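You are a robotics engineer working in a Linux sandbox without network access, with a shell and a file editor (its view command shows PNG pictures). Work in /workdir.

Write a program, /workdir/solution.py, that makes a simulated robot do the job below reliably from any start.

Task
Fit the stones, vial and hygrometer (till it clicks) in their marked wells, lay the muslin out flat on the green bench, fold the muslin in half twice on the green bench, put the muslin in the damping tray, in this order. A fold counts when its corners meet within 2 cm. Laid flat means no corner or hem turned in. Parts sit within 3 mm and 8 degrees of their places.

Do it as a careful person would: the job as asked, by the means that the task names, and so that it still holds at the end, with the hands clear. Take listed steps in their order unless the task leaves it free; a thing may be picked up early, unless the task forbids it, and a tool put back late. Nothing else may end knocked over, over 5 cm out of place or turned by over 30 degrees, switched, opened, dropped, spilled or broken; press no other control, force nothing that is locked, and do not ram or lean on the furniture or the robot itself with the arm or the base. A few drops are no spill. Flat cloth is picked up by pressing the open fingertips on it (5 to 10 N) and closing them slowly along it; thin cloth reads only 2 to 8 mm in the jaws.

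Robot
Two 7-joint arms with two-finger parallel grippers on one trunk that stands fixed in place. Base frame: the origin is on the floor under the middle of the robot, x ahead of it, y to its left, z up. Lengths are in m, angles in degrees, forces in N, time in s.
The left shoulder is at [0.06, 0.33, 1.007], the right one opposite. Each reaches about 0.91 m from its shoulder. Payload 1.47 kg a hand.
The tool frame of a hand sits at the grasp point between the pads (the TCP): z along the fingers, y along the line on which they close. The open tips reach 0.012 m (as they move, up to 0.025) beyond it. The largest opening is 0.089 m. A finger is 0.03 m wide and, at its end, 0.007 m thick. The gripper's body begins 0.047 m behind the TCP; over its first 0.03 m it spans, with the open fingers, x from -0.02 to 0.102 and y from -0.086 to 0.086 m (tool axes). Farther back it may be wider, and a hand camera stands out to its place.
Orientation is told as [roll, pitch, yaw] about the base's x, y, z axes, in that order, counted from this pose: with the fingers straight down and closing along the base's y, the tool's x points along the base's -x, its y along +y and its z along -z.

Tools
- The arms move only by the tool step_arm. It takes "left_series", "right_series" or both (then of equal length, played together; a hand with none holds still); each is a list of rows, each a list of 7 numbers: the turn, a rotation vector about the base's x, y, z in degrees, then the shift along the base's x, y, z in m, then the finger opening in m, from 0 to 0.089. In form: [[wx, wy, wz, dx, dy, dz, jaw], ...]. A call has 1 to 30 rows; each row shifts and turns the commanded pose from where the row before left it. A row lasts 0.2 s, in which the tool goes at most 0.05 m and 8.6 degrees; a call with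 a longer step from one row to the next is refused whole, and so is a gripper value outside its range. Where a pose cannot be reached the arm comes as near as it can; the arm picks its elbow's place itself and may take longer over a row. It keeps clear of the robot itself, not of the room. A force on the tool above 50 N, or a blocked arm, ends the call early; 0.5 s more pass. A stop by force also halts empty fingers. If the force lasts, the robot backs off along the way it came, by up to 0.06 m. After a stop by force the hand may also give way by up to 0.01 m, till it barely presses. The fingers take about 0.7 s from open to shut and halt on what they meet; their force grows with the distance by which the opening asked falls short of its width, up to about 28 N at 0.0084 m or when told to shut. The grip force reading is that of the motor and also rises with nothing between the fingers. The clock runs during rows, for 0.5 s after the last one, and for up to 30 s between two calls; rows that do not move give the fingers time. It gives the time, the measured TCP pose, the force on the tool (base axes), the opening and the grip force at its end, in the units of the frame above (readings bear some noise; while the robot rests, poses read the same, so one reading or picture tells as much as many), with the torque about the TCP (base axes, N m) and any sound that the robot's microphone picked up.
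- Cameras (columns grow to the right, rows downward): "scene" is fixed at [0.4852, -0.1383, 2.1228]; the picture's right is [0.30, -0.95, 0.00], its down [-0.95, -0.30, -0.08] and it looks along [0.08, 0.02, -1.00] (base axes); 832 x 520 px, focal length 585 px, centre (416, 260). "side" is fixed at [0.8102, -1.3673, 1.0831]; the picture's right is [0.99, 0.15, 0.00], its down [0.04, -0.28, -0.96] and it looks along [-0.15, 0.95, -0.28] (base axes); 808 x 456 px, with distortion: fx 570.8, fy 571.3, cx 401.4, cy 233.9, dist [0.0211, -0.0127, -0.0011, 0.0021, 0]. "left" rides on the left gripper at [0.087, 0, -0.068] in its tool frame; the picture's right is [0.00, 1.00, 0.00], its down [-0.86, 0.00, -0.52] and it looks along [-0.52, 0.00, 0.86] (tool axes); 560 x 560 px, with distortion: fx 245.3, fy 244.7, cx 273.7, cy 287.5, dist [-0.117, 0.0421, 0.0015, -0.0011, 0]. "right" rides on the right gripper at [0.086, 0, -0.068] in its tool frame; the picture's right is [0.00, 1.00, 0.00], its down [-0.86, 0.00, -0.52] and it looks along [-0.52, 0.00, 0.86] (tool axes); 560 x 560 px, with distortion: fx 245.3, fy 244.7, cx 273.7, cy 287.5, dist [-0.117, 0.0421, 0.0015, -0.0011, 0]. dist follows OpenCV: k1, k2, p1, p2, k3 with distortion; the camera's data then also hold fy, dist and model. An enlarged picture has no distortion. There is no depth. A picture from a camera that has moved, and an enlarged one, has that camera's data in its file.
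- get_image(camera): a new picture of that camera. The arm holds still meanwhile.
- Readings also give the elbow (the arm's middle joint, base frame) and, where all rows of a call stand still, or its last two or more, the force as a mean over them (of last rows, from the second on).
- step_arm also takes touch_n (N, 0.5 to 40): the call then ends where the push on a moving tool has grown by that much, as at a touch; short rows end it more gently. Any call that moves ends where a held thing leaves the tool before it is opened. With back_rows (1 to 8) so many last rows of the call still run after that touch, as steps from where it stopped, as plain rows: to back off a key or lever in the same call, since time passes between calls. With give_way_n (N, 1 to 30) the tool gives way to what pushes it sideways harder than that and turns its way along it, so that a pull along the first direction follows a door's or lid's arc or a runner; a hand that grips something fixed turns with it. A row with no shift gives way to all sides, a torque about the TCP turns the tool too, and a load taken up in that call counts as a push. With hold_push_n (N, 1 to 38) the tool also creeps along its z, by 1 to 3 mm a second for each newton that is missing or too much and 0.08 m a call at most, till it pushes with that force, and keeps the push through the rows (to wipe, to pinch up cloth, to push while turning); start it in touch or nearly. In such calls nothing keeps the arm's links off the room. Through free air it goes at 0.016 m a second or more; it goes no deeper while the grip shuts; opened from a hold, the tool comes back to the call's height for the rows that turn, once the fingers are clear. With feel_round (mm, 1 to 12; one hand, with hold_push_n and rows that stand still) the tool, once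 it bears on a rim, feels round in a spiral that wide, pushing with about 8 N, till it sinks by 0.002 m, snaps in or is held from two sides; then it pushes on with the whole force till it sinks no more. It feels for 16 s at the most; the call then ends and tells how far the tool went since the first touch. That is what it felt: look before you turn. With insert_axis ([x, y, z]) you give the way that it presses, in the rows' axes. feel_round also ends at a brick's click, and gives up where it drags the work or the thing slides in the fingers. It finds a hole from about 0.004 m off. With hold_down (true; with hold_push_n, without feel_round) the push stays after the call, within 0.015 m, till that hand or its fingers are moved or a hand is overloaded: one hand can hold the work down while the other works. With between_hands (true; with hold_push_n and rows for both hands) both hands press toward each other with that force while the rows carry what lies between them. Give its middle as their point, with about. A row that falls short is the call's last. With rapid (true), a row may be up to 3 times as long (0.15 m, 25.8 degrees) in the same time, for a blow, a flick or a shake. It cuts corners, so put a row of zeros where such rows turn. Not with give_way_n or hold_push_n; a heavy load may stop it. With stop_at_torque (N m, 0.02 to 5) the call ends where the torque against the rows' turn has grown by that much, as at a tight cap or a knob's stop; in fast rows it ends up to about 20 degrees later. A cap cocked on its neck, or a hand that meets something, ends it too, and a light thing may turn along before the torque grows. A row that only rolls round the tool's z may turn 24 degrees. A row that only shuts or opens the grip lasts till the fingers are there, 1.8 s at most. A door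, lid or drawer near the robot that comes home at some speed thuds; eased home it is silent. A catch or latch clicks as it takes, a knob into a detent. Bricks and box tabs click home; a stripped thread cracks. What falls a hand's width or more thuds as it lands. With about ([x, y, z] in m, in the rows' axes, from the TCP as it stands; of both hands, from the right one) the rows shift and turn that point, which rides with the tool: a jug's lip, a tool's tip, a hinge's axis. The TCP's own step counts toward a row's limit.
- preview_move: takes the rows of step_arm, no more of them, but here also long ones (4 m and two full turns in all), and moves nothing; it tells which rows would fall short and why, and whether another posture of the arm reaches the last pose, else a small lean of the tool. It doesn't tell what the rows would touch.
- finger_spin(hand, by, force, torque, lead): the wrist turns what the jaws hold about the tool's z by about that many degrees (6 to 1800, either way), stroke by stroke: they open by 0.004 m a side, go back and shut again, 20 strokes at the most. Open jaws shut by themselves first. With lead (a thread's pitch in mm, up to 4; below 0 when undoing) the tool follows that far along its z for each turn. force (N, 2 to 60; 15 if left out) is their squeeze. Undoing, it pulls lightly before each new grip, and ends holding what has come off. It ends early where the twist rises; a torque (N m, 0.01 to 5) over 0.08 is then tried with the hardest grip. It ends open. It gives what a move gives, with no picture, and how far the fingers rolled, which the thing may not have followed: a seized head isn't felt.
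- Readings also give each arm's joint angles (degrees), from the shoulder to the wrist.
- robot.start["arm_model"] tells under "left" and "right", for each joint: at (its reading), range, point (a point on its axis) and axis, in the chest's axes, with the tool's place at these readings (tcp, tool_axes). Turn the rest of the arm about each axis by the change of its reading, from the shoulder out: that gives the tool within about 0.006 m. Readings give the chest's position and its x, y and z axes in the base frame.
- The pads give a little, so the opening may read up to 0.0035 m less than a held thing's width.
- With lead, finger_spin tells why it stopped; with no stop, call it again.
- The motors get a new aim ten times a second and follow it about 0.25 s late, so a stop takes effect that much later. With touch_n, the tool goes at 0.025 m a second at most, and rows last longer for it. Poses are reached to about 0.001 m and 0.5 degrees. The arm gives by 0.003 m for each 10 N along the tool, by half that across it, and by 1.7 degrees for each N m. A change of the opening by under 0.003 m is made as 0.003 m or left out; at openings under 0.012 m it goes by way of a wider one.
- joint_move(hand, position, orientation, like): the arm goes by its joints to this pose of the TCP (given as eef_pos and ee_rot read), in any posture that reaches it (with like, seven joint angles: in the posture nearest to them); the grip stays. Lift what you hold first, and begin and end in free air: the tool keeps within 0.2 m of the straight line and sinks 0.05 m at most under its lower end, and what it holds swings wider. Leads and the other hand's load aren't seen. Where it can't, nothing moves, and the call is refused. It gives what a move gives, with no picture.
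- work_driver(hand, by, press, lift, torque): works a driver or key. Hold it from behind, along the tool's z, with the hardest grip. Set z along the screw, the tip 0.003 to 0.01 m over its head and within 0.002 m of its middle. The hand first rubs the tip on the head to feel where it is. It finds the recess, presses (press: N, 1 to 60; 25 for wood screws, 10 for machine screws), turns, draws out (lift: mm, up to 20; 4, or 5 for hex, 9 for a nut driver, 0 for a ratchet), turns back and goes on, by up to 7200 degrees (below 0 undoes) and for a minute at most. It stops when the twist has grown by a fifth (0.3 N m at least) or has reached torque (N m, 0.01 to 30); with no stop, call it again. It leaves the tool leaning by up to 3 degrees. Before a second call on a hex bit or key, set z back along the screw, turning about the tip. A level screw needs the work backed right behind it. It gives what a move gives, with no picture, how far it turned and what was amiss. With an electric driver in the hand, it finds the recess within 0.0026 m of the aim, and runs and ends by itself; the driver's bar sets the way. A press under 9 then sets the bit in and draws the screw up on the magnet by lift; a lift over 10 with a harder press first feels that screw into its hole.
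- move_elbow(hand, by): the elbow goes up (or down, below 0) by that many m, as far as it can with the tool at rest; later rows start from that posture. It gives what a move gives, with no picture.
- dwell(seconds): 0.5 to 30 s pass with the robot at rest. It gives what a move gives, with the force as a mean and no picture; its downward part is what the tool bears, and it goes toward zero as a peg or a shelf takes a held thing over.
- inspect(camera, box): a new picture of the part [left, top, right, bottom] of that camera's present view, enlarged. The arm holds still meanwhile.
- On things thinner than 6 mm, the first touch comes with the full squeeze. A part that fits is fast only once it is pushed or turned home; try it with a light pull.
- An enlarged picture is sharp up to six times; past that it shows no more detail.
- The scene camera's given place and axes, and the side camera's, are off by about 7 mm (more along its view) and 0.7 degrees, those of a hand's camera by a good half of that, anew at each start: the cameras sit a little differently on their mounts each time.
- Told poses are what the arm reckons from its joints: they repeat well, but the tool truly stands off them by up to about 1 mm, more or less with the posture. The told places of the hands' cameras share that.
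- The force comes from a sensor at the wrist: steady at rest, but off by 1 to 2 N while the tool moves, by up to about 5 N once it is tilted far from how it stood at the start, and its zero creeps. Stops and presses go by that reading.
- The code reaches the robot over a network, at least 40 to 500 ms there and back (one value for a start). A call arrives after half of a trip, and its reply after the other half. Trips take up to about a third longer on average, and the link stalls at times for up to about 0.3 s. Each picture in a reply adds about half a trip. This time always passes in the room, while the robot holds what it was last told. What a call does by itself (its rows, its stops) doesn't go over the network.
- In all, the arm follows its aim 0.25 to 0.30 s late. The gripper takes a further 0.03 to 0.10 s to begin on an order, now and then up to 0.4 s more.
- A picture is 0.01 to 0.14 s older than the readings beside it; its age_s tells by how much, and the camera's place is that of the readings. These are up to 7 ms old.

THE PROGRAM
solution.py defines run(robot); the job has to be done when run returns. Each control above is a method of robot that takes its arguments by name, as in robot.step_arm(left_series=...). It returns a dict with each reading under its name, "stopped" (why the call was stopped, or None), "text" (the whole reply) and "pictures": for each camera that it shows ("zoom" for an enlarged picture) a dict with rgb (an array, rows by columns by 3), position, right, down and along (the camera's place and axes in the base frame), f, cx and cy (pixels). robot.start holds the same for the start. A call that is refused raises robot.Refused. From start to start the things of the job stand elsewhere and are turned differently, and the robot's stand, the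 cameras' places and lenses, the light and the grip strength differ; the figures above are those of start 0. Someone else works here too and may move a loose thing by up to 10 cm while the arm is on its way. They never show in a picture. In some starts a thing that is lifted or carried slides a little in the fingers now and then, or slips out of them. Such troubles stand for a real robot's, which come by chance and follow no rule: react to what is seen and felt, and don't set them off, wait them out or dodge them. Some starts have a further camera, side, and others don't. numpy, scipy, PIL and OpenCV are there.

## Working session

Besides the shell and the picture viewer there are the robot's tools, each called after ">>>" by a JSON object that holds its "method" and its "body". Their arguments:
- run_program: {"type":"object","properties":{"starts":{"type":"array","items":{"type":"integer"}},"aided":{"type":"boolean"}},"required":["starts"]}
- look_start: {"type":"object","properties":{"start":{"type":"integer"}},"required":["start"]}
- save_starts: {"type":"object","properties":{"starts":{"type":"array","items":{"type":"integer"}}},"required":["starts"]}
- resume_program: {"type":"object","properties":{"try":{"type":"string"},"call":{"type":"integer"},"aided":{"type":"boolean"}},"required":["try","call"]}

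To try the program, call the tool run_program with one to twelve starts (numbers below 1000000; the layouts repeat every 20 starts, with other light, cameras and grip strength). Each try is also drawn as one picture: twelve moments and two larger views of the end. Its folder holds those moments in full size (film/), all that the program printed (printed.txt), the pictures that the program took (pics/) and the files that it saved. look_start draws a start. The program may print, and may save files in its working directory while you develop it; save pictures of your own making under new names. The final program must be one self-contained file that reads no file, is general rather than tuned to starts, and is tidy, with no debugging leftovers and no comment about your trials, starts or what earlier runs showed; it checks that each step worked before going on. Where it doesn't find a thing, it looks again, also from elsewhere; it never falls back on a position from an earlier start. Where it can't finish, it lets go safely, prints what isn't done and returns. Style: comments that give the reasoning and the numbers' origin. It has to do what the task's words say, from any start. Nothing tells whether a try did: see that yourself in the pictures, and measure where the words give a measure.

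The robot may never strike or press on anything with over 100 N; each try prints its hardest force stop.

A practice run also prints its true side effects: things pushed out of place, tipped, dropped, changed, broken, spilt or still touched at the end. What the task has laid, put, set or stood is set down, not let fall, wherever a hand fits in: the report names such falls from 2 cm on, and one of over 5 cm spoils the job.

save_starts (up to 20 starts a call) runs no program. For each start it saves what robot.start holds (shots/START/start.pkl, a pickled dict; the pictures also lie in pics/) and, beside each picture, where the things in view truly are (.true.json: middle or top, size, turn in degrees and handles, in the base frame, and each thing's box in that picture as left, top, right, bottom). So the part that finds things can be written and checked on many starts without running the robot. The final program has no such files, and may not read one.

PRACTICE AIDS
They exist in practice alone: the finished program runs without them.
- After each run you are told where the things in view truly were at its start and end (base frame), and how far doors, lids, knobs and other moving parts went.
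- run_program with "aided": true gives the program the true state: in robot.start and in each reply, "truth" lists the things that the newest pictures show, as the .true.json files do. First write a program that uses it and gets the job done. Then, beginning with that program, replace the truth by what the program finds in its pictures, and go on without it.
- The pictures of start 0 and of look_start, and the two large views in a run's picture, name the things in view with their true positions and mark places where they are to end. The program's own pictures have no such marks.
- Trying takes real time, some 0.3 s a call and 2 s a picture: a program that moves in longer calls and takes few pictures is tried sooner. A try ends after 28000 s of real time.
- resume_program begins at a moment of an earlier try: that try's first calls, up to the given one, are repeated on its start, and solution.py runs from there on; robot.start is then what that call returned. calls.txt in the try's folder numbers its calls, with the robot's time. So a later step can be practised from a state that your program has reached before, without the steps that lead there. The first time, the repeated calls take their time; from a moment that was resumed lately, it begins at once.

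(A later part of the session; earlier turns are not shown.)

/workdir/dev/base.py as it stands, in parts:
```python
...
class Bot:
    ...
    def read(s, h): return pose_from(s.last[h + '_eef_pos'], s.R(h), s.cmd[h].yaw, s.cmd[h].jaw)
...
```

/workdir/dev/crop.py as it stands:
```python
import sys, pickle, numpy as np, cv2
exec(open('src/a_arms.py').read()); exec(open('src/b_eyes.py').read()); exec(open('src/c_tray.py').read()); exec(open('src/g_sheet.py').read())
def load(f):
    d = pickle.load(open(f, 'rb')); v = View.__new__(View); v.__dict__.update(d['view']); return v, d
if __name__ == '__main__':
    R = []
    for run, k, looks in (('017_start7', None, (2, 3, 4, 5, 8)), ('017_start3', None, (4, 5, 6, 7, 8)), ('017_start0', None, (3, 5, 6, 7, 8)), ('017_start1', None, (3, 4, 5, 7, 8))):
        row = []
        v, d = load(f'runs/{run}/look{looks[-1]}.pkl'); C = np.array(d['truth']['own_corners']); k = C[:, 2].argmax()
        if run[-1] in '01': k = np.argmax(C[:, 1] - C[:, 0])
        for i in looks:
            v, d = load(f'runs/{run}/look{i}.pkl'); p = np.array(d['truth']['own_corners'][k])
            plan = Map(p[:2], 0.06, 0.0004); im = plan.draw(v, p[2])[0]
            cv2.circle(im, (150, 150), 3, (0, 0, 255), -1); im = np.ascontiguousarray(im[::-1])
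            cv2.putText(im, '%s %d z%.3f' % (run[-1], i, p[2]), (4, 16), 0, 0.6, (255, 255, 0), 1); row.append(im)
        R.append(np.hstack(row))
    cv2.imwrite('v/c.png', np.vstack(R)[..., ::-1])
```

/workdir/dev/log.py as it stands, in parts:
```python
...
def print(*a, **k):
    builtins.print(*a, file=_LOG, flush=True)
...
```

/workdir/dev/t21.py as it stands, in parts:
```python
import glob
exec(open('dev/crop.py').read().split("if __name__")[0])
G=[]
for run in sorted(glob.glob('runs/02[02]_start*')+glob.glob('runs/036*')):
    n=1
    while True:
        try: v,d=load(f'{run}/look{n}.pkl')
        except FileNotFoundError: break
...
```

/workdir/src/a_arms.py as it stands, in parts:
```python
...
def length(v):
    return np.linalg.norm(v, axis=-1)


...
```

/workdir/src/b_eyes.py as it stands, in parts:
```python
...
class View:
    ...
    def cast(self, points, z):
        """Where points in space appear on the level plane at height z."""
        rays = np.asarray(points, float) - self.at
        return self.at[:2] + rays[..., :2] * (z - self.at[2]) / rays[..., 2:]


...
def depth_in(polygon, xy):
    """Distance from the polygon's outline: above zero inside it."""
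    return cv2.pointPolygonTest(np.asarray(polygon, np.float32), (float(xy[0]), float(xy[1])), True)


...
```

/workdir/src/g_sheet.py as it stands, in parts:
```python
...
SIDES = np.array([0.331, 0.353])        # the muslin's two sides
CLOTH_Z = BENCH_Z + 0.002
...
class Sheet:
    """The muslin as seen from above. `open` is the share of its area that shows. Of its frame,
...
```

```bash
cd /workdir && cat > dev/t22.py <<'E'
import glob
exec(open('dev/crop.py').read().split("if __name__")[0])
for run in sorted(glob.glob('runs/02[02]_start*')+glob.glob('runs/036*')):
    n=1
    while True:
        try: v,d=load(f'{run}/look{n}.pkl')
        except FileNotFoundError: break
        n+=1
        if 'own_corners' not in d['truth']: continue
        s=Sheet(d['outline'])
        if s.open<0.9 or s.gaps.max()>0.016 or s.dent>0.014: continue
        C=np.array(d['truth']['own_corners']); P=np.array([v.cast(p,CLOTH_Z) for p in C])[:,:2]
        dep=np.array([depth_in(s.outline,p) for p in P]); near=[length(s.frame-p).argmin() for p in P]
        tips=np.array([c.p for c in s.corners]); off=np.array([length(tips-p).min() for p in P])
        sc=[max([c.score for c in s.corners if length(c.p-f)<0.03],default=0) for f in s.frame]
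        bl=[min([c.blunt for c in s.corners if length(c.p-f)<0.03],default=0.05) for f in s.frame]
        an=[min([abs(c.angle-90) for c in s.corners if length(c.p-f)<0.03],default=90) for f in s.frame]
        short=(SIDES-s.size.T).max()
        print('%s:%-2d %-6s gap %2.0f dent %2.0f short %2.0f minscore %.2f blunt %4.1f ang %2.0f | off %2.0f z %2.0f %s'%(run[5:].replace('_start','/'),n-1,d['tag'][:6],s.gaps.max()*1e3,s.dent*1e3,short*1e3,min(sc),max(bl)*1e3,max(an),off.max()*1e3,(C[:,2].max()-0.73)*1e3,'TUCK' if off.max()>0.009 else ''))
E
python dev/t22.py > /tmp/flat.txt; wc -l /tmp/flat.txt; grep -c TUCK /tmp/flat.txt; sort -k4,4n /tmp/flat.txt | awk '$8<=24' | head -150
```

```text
137 /tmp/flat.txt
74
020/105:8  hem<   gap  3 dent  3 short  3 minscore 0.63 blunt  3.9 ang  6 | off  5 z  6 
020/107:15 ironfl gap  3 dent  3 short  2 minscore 0.62 blunt  4.1 ang  4 | off  2 z  9 
022/307:12 ironnl gap  3 dent  5 short 21 minscore 0.50 blunt  3.9 ang 10 | off 14 z 10 TUCK
036/319:11 hem>   gap  3 dent  3 short  5 minscore 0.60 blunt  4.0 ang  8 | off  2 z  8 
020/106:5  hem>   gap  4 dent  4 short 12 minscore 0.80 blunt  2.6 ang  8 | off  2 z  7 
022/305:11 rough< gap  4 dent  5 short 10 minscore 0.81 blunt  2.7 ang  8 | off  3 z  8 
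020/108:30 ironnr gap  5 dent  2 short 11 minscore 0.73 blunt  2.6 ang 10 | off  5 z 13 
022/302:6  ironfl gap  5 dent  2 short  3 minscore 0.51 blunt  4.3 ang  6 | off  3 z  8 
022/304:8  hem>   gap  5 dent  3 short  0 minscore 0.76 blunt  2.3 ang  9 | off  3 z  3 
022/309:6  ironnr gap  5 dent  3 short  7 minscore 0.66 blunt  3.3 ang 12 | off  2 z  1 
036/313:11 ironfl gap  5 dent  3 short  0 minscore 0.70 blunt  3.2 ang 11 | off  3 z 10 
036/315:4  hem<   gap  5 dent  5 short  7 minscore 0.79 blunt  2.9 ang  5 | off  2 z 17 
036/322:7  hem<   gap  5 dent  3 short  0 minscore 0.80 blunt  3.1 ang  9 | off  2 z  2 
020/107:5  ironfr gap  6 dent  3 short  5 minscore 0.22 blunt  5.2 ang 11 | off  2 z 10 
020/109:21 hem<   gap  6 dent  3 short -0 minscore 0.91 blunt  2.5 ang  2 | off  3 z 13 
020/113:19 ironfr gap  6 dent  5 short  3 minscore 0.02 blunt  2.0 ang 33 | off 14 z  8 TUCK
020/113:43 ironfr gap  6 dent  8 short  8 minscore 0.03 blunt  2.5 ang 31 | off 16 z 10 TUCK
036/315:31 ironfl gap  6 dent  3 short 11 minscore 0.10 blunt  3.0 ang 23 | off  9 z 20 
036/318:19 ironnl gap  6 dent  1 short  2 minscore 0.43 blunt  2.4 ang 17 | off  5 z 11 
036/320:6  hem<   gap  6 dent  2 short  1 minscore 0.63 blunt  3.6 ang  7 | off  3 z  2 
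020/106:26 hem<   gap  7 dent  2 short  2 minscore 0.26 blunt  3.0 ang 21 | off  2 z  2 
020/108:19 ironfr gap  7 dent  4 short  7 minscore 0.68 blunt  2.6 ang  5 | off  4 z  8 
020/109:36 ironfl gap  7 dent  3 short  9 minscore 0.46 blunt  3.1 ang 16 | off  4 z 21 
022/300:5  ironfl gap  7 dent  4 short  6 minscore 0.84 blunt  1.6 ang  8 | off  3 z  1 
022/304:7  hem<   gap  7 dent  7 short 13 minscore 0.24 blunt  3.9 ang 15 | off  6 z 15 
022/308:10 ironnr gap  7 dent  6 short 13 minscore 0.78 blunt  3.5 ang  4 | off  3 z  3 
022/310:13 ironnr gap  7 dent  3 short  2 minscore 0.18 blunt  4.6 ang 10 | off  6 z  4 
036/312:7  hem>   gap  7 dent  3 short  0 minscore 0.87 blunt  2.6 ang  7 | off  3 z 10 
036/314:8  ironnr gap  7 dent  5 short  2 minscore 0.57 blunt  2.8 ang 10 | off  2 z  1 
036/315:29 hem>   gap  7 dent  5 short 13 minscore 0.31 blunt  2.9 ang 19 | off  2 z 19 
036/316:14 ironnl gap  7 dent  4 short  1 minscore 0.33 blunt  4.9 ang  6 | off  2 z  9 
036/318:11 ironfr gap  7 dent  3 short 11 minscore 0.09 blunt  2.6 ang 24 | off 13 z  3 TUCK
020/108:18 hem>   gap  8 dent  5 short  9 minscore 0.44 blunt  1.5 ang 16 | off  4 z  7 
020/108:29 ironnl gap  8 dent  5 short  9 minscore 0.60 blunt  2.4 ang 10 | off  4 z 13 
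020/109:35 ironnl gap  8 dent  3 short 11 minscore 0.52 blunt  3.1 ang 10 | off  3 z 20 
020/113:34 ironfr gap  8 dent  4 short  5 minscore 0.01 blunt  5.7 ang 35 | off 14 z 11 TUCK
022/307:11 ironnr gap  8 dent  6 short 20 minscore 0.57 blunt  4.1 ang 13 | off 15 z 10 TUCK
022/308:9  rough< gap  8 dent  6 short 16 minscore 0.66 blunt  3.7 ang  7 | off  3 z  3 
036/314:7  ironfr gap  8 dent  5 short  1 minscore 0.59 blunt  2.4 ang 13 | off  2 z  1 
036/317:17 hem>   gap  8 dent  5 short 19 minscore 0.38 blunt  3.3 ang  7 | off 16 z  3 TUCK
036/317:23 ironfr gap  8 dent  6 short 23 minscore 0.69 blunt  3.1 ang  7 | off  2 z  4 
036/319:25 ironnr gap  8 dent  6 short  2 minscore 0.06 blunt  5.0 ang 21 | off  2 z 22 
036/319:8  ironnr gap  8 dent  6 short 22 minscore 0.00 blunt  7.2 ang 27 | off 13 z  1 TUCK
020/100:5  ironnr gap  9 dent 10 short 14 minscore 0.11 blunt  2.6 ang 25 | off 30 z  7 TUCK
020/109:16 hem<   gap  9 dent  5 short  5 minscore 0.58 blunt  2.1 ang 13 | off  4 z  6 
020/113:18 ironfr gap  9 dent  4 short  6 minscore 0.02 blunt  2.1 ang 34 | off 12 z  8 TUCK
020/113:35 ironnr gap  9 dent  2 short  5 minscore 0.02 blunt  6.9 ang 34 | off 14 z 10 TUCK
020/113:39 hem>   gap  9 dent  6 short  9 minscore 0.04 blunt  5.1 ang 30 | off 14 z 10 TUCK
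020/113:40 ironfr gap  9 dent  3 short  6 minscore 0.05 blunt  4.6 ang 28 | off 14 z 10 TUCK
020/113:41 ironfr gap  9 dent  3 short  6 minscore 0.03 blunt  4.6 ang 31 | off 15 z 10 TUCK
022/307:10 ironnr gap  9 dent  6 short 22 minscore 0.61 blunt  4.0 ang 12 | off 14 z 10 TUCK
036/317:22 ironfr gap  9 dent  6 short 23 minscore 0.64 blunt  3.5 ang  8 | off  2 z  4 
036/318:10 ironnl gap  9 dent  3 short 11 minscore 0.17 blunt  2.6 ang 20 | off 14 z  2 TUCK
036/318:31 ironfr gap  9 dent  4 short  5 minscore 0.19 blunt  4.4 ang 13 | off  6 z  5 
036/318:6  ironnr gap  9 dent  3 short  5 minscore 0.07 blunt  2.6 ang 26 | off 13 z 14 TUCK
036/319:24 ironfl gap  9 dent  8 short  6 minscore 0.01 blunt  5.8 ang 29 | off  6 z 22 
036/319:9  ironnl gap  9 dent  5 short 21 minscore 0.00 blunt  7.0 ang 26 | off 14 z  1 TUCK
020/100:4  hem>   gap 10 dent 11 short 12 minscore 0.10 blunt  3.0 ang 26 | off 30 z  5 TUCK
020/107:14 ironnr gap 10 dent  3 short  5 minscore 0.43 blunt  3.6 ang 16 | off  2 z  7 
020/113:16 ironfr gap 10 dent  7 short  2 minscore 0.02 blunt  4.8 ang 34 | off 14 z  8 TUCK
020/113:17 hem>   gap 10 dent  5 short  4 minscore 0.01 blunt  2.0 ang 39 | off 10 z  8 TUCK
020/113:38 ironfr gap 10 dent  3 short  3 minscore 0.02 blunt  6.7 ang 33 | off 15 z 10 TUCK
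020/113:42 hem>   gap 10 dent  4 short 10 minscore 0.03 blunt  2.7 ang 31 | off 16 z 10 TUCK
022/306:10 ironnl gap 10 dent  3 short 21 minscore 0.30 blunt  4.3 ang 14 | off 44 z  3 TUCK
036/313:10 hem<   gap 10 dent  9 short 19 minscore 0.50 blunt  3.9 ang 12 | off  5 z 11 
036/314:6  hem<   gap 10 dent  5 short  2 minscore 0.54 blunt  4.0 ang 14 | off  2 z  1 
036/317:24 quart> gap 10 dent 10 short 15 minscore 0.51 blunt  2.4 ang 15 | off 29 z  2 TUCK
036/317:27 ironfl gap 10 dent  7 short 23 minscore 0.56 blunt  2.8 ang 14 | off 27 z  3 TUCK
036/317:28 ironnr gap 10 dent  7 short 21 minscore 0.52 blunt  2.9 ang 15 | off 28 z  3 TUCK
036/318:12 hem>   gap 10 dent  3 short  5 minscore 0.03 blunt  2.3 ang 31 | off 14 z  3 TUCK
036/318:14 hem<   gap 10 dent  2 short  2 minscore 0.03 blunt  1.7 ang 31 | off 11 z  1 TUCK
036/318:30 hem>   gap 10 dent  4 short  9 minscore 0.16 blunt  4.6 ang 19 | off  6 z  5 
020/109:19 ironfl gap 11 dent  8 short 14 minscore 0.10 blunt  2.2 ang 24 | off  4 z  3 
022/308:14 ironfr gap 11 dent  3 short  5 minscore 0.02 blunt  2.6 ang 34 | off 18 z  3 TUCK
022/309:5  hem>   gap 11 dent  3 short 13 minscore 0.64 blunt  2.2 ang 12 | off  2 z  1 
022/310:11 ironnr gap 11 dent  3 short  1 minscore 0.02 blunt  2.7 ang 34 | off 17 z  5 TUCK
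036/315:30 hem<   gap 11 dent  3 short  9 minscore 0.01 blunt  2.4 ang 38 | off  8 z 21 
036/317:10 ironnl gap 11 dent  9 short 10 minscore 0.40 blunt  4.4 ang 14 | off  2 z  2 
036/317:20 ironfr gap 11 dent  4 short 14 minscore 0.50 blunt  4.0 ang 14 | off  4 z  1 
036/317:26 hem<   gap 11 dent  6 short 23 minscore 0.30 blunt  2.8 ang 20 | off 27 z  3 TUCK
036/317:8  ironfl gap 11 dent 10 short  9 minscore 0.40 blunt  2.7 ang 14 | off  2 z  2 
036/317:9  ironfl gap 11 dent 10 short  7 minscore 0.40 blunt  2.6 ang 14 | off  2 z  2 
036/318:7  ironfl gap 11 dent  3 short  4 minscore 0.08 blunt  2.0 ang 26 | off 11 z 15 TUCK
020/100:12 ironfl gap 12 dent  9 short 15 minscore 0.06 blunt  2.8 ang 29 | off 33 z  6 TUCK
020/107:13 ironnl gap 12 dent  8 short 11 minscore 0.43 blunt  3.4 ang 17 | off  2 z  9 
020/107:4  hem>   gap 12 dent  3 short  6 minscore 0.00 blunt  4.9 ang 43 | off 13 z  7 TUCK
020/109:17 ironfl gap 12 dent  7 short 22 minscore 0.22 blunt  2.5 ang 17 | off  4 z  4 
020/109:18 ironfr gap 12 dent  5 short  4 minscore 0.23 blunt  3.1 ang 16 | off  3 z  3 
020/109:34 ironfr gap 12 dent  4 short 10 minscore 0.58 blunt  3.0 ang 13 | off  4 z 20 
022/300:4  hem<   gap 12 dent  4 short  6 minscore 0.74 blunt  2.2 ang 10 | off  3 z  1 
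022/306:13 ironnl gap 12 dent  2 short 21 minscore 0.66 blunt  3.3 ang  9 | off 46 z  2 TUCK
022/307:9  ironfr gap 12 dent 12 short 18 minscore 0.60 blunt  4.1 ang 12 | off 15 z 10 TUCK
022/308:11 hem>   gap 12 dent  3 short  6 minscore 0.02 blunt  2.3 ang 32 | off 18 z  3 TUCK
022/308:12 ironfl gap 12 dent  2 short  3 minscore 0.02 blunt  2.4 ang 32 | off 18 z  3 TUCK
022/310:6  ironfl gap 12 dent  3 short  3 minscore 0.01 blunt  2.3 ang 37 | off 15 z  6 TUCK
022/310:7  ironnr gap 12 dent  4 short  4 minscore 0.01 blunt  2.8 ang 38 | off 16 z  4 TUCK
022/310:8  ironnr gap 12 dent  4 short  4 minscore 0.01 blunt  2.3 ang 36 | off 16 z  4 TUCK
036/317:19 hem>   gap 12 dent  3 short 14 minscore 0.37 blunt  4.0 ang 18 | off  8 z  1 
036/318:13 ironfl gap 12 dent  3 short  4 minscore 0.05 blunt  2.5 ang 29 | off 13 z  3 TUCK
036/318:8  hem<   gap 12 dent  6 short 20 minscore 0.12 blunt  2.3 ang 23 | off 29 z  1 TUCK
036/318:9  ironfl gap 12 dent  4 short 14 minscore 0.13 blunt  3.1 ang 22 | off 17 z  2 TUCK
020/113:36 hem>   gap 13 dent  3 short  6 minscore 0.02 blunt  5.5 ang 34 | off 13 z 10 TUCK
020/113:37 ironfr gap 13 dent  3 short  3 minscore 0.02 blunt  6.6 ang 34 | off 14 z 10 TUCK
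022/306:11 hem>   gap 13 dent  3 short 17 minscore 0.31 blunt  2.1 ang 17 | off 42 z  2 TUCK
022/306:12 ironnl gap 13 dent  2 short 18 minscore 0.43 blunt  4.1 ang 11 | off 46 z  3 TUCK
022/306:8  hem>   gap 13 dent  3 short 18 minscore 0.02 blunt  1.9 ang 35 | off 39 z  3 TUCK
022/306:9  ironnl gap 13 dent  2 short 19 minscore 0.31 blunt  4.0 ang 15 | off 45 z  3 TUCK
022/308:13 ironfl gap 13 dent  3 short  3 minscore 0.02 blunt  2.1 ang 33 | off 18 z  2 TUCK
022/310:5  hem<   gap 13 dent  7 short  6 minscore 0.01 blunt  2.1 ang 36 | off 16 z  6 TUCK
036/315:26 ironnl gap 13 dent  3 short  4 minscore 0.04 blunt  3.7 ang 31 | off 16 z 19 TUCK
036/315:27 ironnr gap 13 dent  2 short  7 minscore 0.02 blunt  3.5 ang 33 | off 16 z 14 TUCK
036/317:15 ironnr gap 13 dent 12 short 14 minscore 0.29 blunt  4.0 ang  7 | off  8 z  2 
036/318:15 ironfl gap 13 dent  3 short  3 minscore 0.04 blunt  1.7 ang 30 | off 11 z  1 TUCK
036/319:7  ironnl gap 13 dent  7 short 13 minscore 0.00 blunt  9.3 ang 33 | off 14 z  1 TUCK
020/113:33 ironfr gap 14 dent  4 short  5 minscore 0.00 blunt  9.2 ang 38 | off 14 z 10 TUCK
022/310:10 ironnr gap 14 dent  3 short  2 minscore 0.00 blunt  2.5 ang 42 | off 16 z  4 TUCK
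022/310:12 hem<   gap 14 dent  7 short 14 minscore 0.02 blunt  2.6 ang 32 | off 15 z  4 TUCK
036/317:21 hem<   gap 14 dent  6 short 22 minscore 0.59 blunt  2.5 ang 13 | off 13 z  4 TUCK
036/319:6  rough> gap 14 dent  8 short 15 minscore 0.00 blunt 10.0 ang 38 | off 14 z  1 TUCK
020/100:6  ironfl gap 15 dent  6 short  6 minscore 0.11 blunt  2.8 ang 25 | off 26 z  7 TUCK
020/113:32 hem>   gap 15 dent  4 short 11 minscore 0.00 blunt 10.4 ang 42 | off 16 z 10 TUCK
022/303:9  hem<   gap 15 dent 14 short 23 minscore 0.01 blunt  2.4 ang 37 | off 27 z  5 TUCK
022/310:9  hem<   gap 15 dent  3 short  5 minscore 0.00 blunt  2.3 ang 40 | off 16 z  5 TUCK
036/315:25 ironnl gap 15 dent  3 short  5 minscore 0.03 blunt  3.3 ang 32 | off 16 z 20 TUCK
036/317:16 ironnr gap 15 dent 12 short 12 minscore 0.34 blunt  4.5 ang  4 | off  8 z  2 
036/317:7  quart> gap 15 dent 13 short 16 minscore 0.00 blunt  2.5 ang 46 | off  2 z  2 
020/108:28 hem>   gap 16 dent  6 short  8 minscore 0.06 blunt  2.3 ang 28 | off  4 z 14 
020/113:15 ironfr gap 16 dent  5 short  6 minscore 0.00 blunt  6.6 ang 39 | off 18 z  8 TUCK
022/307:8  hem>   gap 16 dent 10 short 21 minscore 0.61 blunt  4.0 ang 13 | off 14 z 10 TUCK
036/317:12 ironfl gap 16 dent 11 short 20 minscore 0.23 blunt  2.4 ang 21 | off  2 z  4 
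036/322:5  ironfr gap 16 dent  9 short 22 minscore 0.71 blunt  3.8 ang  5 | off 30 z  2 TUCK
```

```bash
cd /workdir && ls && wc -l src/*.py && cat src/a_arms.py
```

```text
__pycache__
build.sh
buildx.sh
dev
pics
runs
shots
solution.py
src
src_bak1
src_bak2
start0
v
  240 src/a_arms.py
  181 src/b_eyes.py
  139 src/c_tray.py
   43 src/d_parts.py
  100 src/e_bench.py
  168 src/f_fit.py
  102 src/g_sheet.py
  238 src/h_cloth.py
  216 src/i_flatten.py
  156 src/j_fold.py
   36 src/k_run.py
 1619 total
import itertools

import cv2
import numpy as np
from scipy import ndimage, optimize
from scipy.spatial.transform import Rotation

HANDS = ('left', 'right')
SHOULDER = {'left': np.array([0.06, 0.33, 1.007]), 'right': np.array([0.06, -0.33, 1.007])}
OPEN = 0.089
BENCH_Z = 0.73
FINGERS_DOWN = np.diag([-1.0, 1.0, -1.0])      # the tool's axes at roll = pitch = yaw = 0


class Failed(Exception):
    """A step of the job could not be finished."""


# ---------------------------------------------------------------- plane geometry

def unit(v):
    v = np.asarray(v, float)
    return v / max(np.linalg.norm(v), 1e-12)


def length(v):
    return np.linalg.norm(v, axis=-1)


def heading(v):
    return float(np.degrees(np.arctan2(v[1], v[0])))


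def toward(degrees):
    a = np.radians(degrees)
    return np.stack([np.cos(a), np.sin(a)], -1)


def wrap(degrees):
    return (degrees + 180.0) % 360.0 - 180.0


def cross(a, b):
    return a[..., 0] * b[..., 1] - a[..., 1] * b[..., 0]


def left_of(v):
    return np.stack([-v[..., 1], v[..., 0]], -1)


def at_height(xy, z):
    xy = np.asarray(xy, float)
    return np.concatenate([xy, np.broadcast_to(z, xy.shape[:-1])[..., None]], -1)


def other(hand):
    return 'left' if hand == 'right' else 'right'


# ---------------------------------------------------------------- moving the arms

def tip_length(jaw):
    """How far the fingertips reach beyond the TCP: they swing on an arc as they close."""
    return float(np.interp(jaw, [0, 0.015, 0.03, 0.05, 0.07, OPEN],
                           [0.0243, 0.0249, 0.0248, 0.0227, 0.0185, 0.012]))


class Pose:
    """Place of the TCP, yaw, lean and opening. The yaw is not wrapped, so that it also tells
    which way round the wrist turns. The lean points where the fingers point, in degrees."""

    def __init__(self, p, yaw, lean=(0, 0), jaw=0.0):
        self.p, self.yaw = np.array(p, float), float(yaw)
        self.lean, self.jaw = np.array(lean, float), float(jaw)

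    @classmethod
    def from_axes(cls, p, axes, near_yaw, jaw):
        z = axes[:, 2]
        lean = unit(z[:2]) * np.degrees(np.arctan2(length(z[:2]), -z[2]))
        upright = Rotation.from_rotvec([-lean[1], lean[0], 0], degrees=True).as_matrix()
        yaw = heading((upright @ axes @ FINGERS_DOWN)[:, 0])
        return cls(p, near_yaw + wrap(yaw - near_yaw), lean, jaw)

    @property
    def xy(self):
        return self.p[:2]

    @property
    def z(self):
        return self.p[2]

    @property
    def axes(self):
        lean = Rotation.from_rotvec([self.lean[1], -self.lean[0], 0], degrees=True)
        return (lean * Rotation.from_euler('z', self.yaw, degrees=True)).as_matrix() @ FINGERS_DOWN

    def but(self, p=None, xy=None, z=None, yaw=None, lean=None, jaw=None):
        p = np.array(self.p if p is None else p, float)
        if xy is not None:
            p[:2] = xy
        if z is not None:
            p[2] = z
        return Pose(p, self.yaw if yaw is None else yaw, self.lean if lean is None else lean,
                    self.jaw if jaw is None else jaw)

    def mix(self, to, t):
        return Pose(self.p + t * (to.p - self.p), self.yaw + t * (to.yaw - self.yaw),
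                    self.lean + t * (to.lean - self.lean), self.jaw + t * (to.jaw - self.jaw))


def azimuth(hand, p):
    return heading(np.asarray(p)[:2] - SHOULDER[hand][:2])


def spare_reach(hand, pose):
    """By the arm model the wrist lies 0.247 m behind the TCP and 0.076 m toward the shoulder,
    and can get 0.649 m away from the shoulder."""
    z, d = pose.axes[:, 2], pose.p - SHOULDER[hand]
    out = unit([d[0], d[1], 0])
    return 0.649 - length(d - 0.247 * z - 0.076 * unit(out - z * (out @ z)))


def leaned(hand, pose, way=None, most=60):
    """The pose, with the fingers leaning outward just so far that the arm reaches it."""
    way = unit(pose.xy - SHOULDER[hand][:2]) if way is None else np.asarray(way, float)
    for angle in np.arange(0, most + 0.1, 2.5):
        result = pose.but(lean=pose.lean + angle * way)
        if spare_reach(hand, result) >= 0.02:
            break
    return result


class Arms:
    """Turns poses into rows of step_arm and keeps track of what was commanded."""

    def __init__(self, robot):
        self.robot, self.reply, self.heard, self.cmd = robot, robot.start, '', {}
        for hand in HANDS:
            wrist = self.reply[hand + '_joint angles'][6] * (1 if hand == 'left' else -1)
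            place, width = self.reply[hand + '_eef_pos'], self.width(hand)
            self.cmd[hand] = Pose.from_axes(place, self.axes(hand), azimuth(hand, place) + 180 + wrist,
                                            width if width > 0.01 else 0.0)

    def axes(self, hand):
        turn = Rotation.from_euler('xyz', self.reply[hand + '_ee_rot'], degrees=True)
        return turn.as_matrix() @ FINGERS_DOWN

    def pose(self, hand):
        cmd = self.cmd[hand]
        return Pose.from_axes(self.reply[hand + '_eef_pos'], self.axes(hand), cmd.yaw, cmd.jaw)

    def width(self, hand):
        return self.reply[hand + '_width']

    def force(self, hand):
        return np.array(self.reply[hand + '_wrist_force'])

    def wrist_yaw(self, hand, places, yaw, period=180, near=None):
        """Of the yaws that equal this one but for the period, the one nearest to `near` that the
        wrist can hold at all the places. Its stop lies where the yaw equals the arm's azimuth."""
        azimuths = [azimuth(hand, p) for p in np.atleast_2d(places)]
        low, high = max(azimuths) + 12, min(azimuths) + 348
        near = self.cmd[hand].yaw if near is None else near
        options = yaw + period * np.arange(-8, 9)
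        beyond = np.maximum(np.maximum(low - options, options - high), 0)
        return float(np.clip(options[np.argmin(1000 * beyond + abs(options - near))], low, high))

    def play(self, paths, **options):
        """One row for each pose of the paths. Returns why the robot stopped early, or None."""
        for first in range(0, len(next(iter(paths.values()))), 30):
            series = {}
            for hand, path in paths.items():
                rows = series[hand + '_series'] = []
                for pose in path[first:first + 30]:
                    before, self.cmd[hand] = self.cmd[hand], pose
                    turn = Rotation.from_matrix(pose.axes @ before.axes.T).as_rotvec(degrees=True)
                    rows.append([float(v) for v in (*turn, *(pose.p - before.p), np.clip(pose.jaw, 0, OPEN))])
            self.reply = self.robot.step_arm(**series, **options)
            self.heard += self.reply['text']
            extra = [l for l in self.reply['text'].split('\n') if not l.startswith(('time', 'left_', 'right_', 'chest', 'stopped')) and 'joints allow' not in l]  #DEV
            if extra: print('   TEXT', extra)  #DEV
            stopped = self.reply['stopped']
            open('joints.txt', 'a').write('%.1f %s\n' % (self.reply['time'], '  |  '.join('%s y%.0f l%s %s' % (self.cmd[h].p.round(2), self.cmd[h].yaw, self.cmd[h].lean.round(), np.round(self.reply[h + '_joint angles']).astype(int).tolist()) for h in HANDS)))  #DEV
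            push = options.get('hold_push_n', 0)
            lag = max(length(self.pose(hand).p - self.cmd[hand].p) for hand in paths)
            if not stopped and not push and lag > 0.008: print('   lag', self.reply['time'], [(self.pose(h).p - self.cmd[h].p).round(3).tolist() for h in paths])  #DEV
            if not stopped and not push and lag > 0.03:
                stopped = 'the arm fell short'
            if stopped or push:
                for hand in paths:
                    # A pushing tool has crept along its axis, and gives by 0.3 mm a newton.
                    reached = self.pose(hand)
                    self.cmd[hand] = reached.but(p=reached.p + 0.0003 * push * (not stopped) * reached.axes[:, 2])
            if stopped:
                if 'touch_n' not in options or 'force on the tool changed' not in stopped: print('   STOP', self.reply['time'], stopped)  #DEV
                return stopped
        return None

    def go(self, goals, step=0.045, turn=8.0, rest=0, **options):
        """Moves the hands together through their goals (a pose or a list of poses each)."""
        goals = {h: g if isinstance(g, list) else [g] for h, g in goals.items()}
        paths = {h: [self.cmd[h]] for h in goals}
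        for k in range(max(map(len, goals.values()))):
            legs = {h: (paths[h][-1], g[min(k, len(g) - 1)]) for h, g in goals.items()}
            rows = max(max(length(b.p - a.p) / step, (abs(b.yaw - a.yaw) + length(b.lean - a.lean)) / turn, 1)
                       for a, b in legs.values())
            rows = int(np.ceil(rows - 1e-9))
            for h, (a, b) in legs.items():
                paths[h] += [a.mix(b, (i + 1) / rows) for i in range(rows)]
        return self.play({h: path[1:] + [path[-1]] * rest for h, path in paths.items()}, **options)

    def unwind(self, hand):
        """While the upper arm stands upright, joints 1 and 3 can drift against each other toward
        their stops. This turns them back; it needs free air round the hand."""
        pose = self.pose(hand)
        if abs(self.reply[hand + '_joint angles'][2]) > 50 and pose.z > 0.95:
            print('   unwind', hand, self.reply[hand + '_joint angles'])  #DEV
            try:
                self.reply = self.robot.joint_move(hand=hand, position=pose.p.tolist(),
                                                   orientation=list(self.reply[hand + '_ee_rot']),
                                                   like=[azimuth(hand, pose.p), 0, 0, 110, 0, 75, 0])
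            except self.robot.Refused:
                print('   REFUSED')  #DEV
                return
            self.cmd[hand] = self.pose(hand)

    def point(self, hand, in_tool):
        """Where a point that rides with the tool is now."""
        return self.pose(hand).p + self.axes(hand) @ in_tool

    def settle(self, hand, xy, in_tool=np.zeros(3)):
        """Brings that point over xy, taking out the millimetre or so by which the arm misses a pose."""
        for _ in range(3):
            miss = xy - self.point(hand, in_tool)[:2]
            if length(miss) > 0.00025:
                self.go({hand: self.cmd[hand].but(xy=self.cmd[hand].xy + miss)})

    def touch_down(self, hand, lowest, force=3, step=0.004):
        """Lowers the hand till it feels something. Returns whether it did."""
        return bool(self.go({hand: self.cmd[hand].but(z=lowest)}, step=step, touch_n=force))
```

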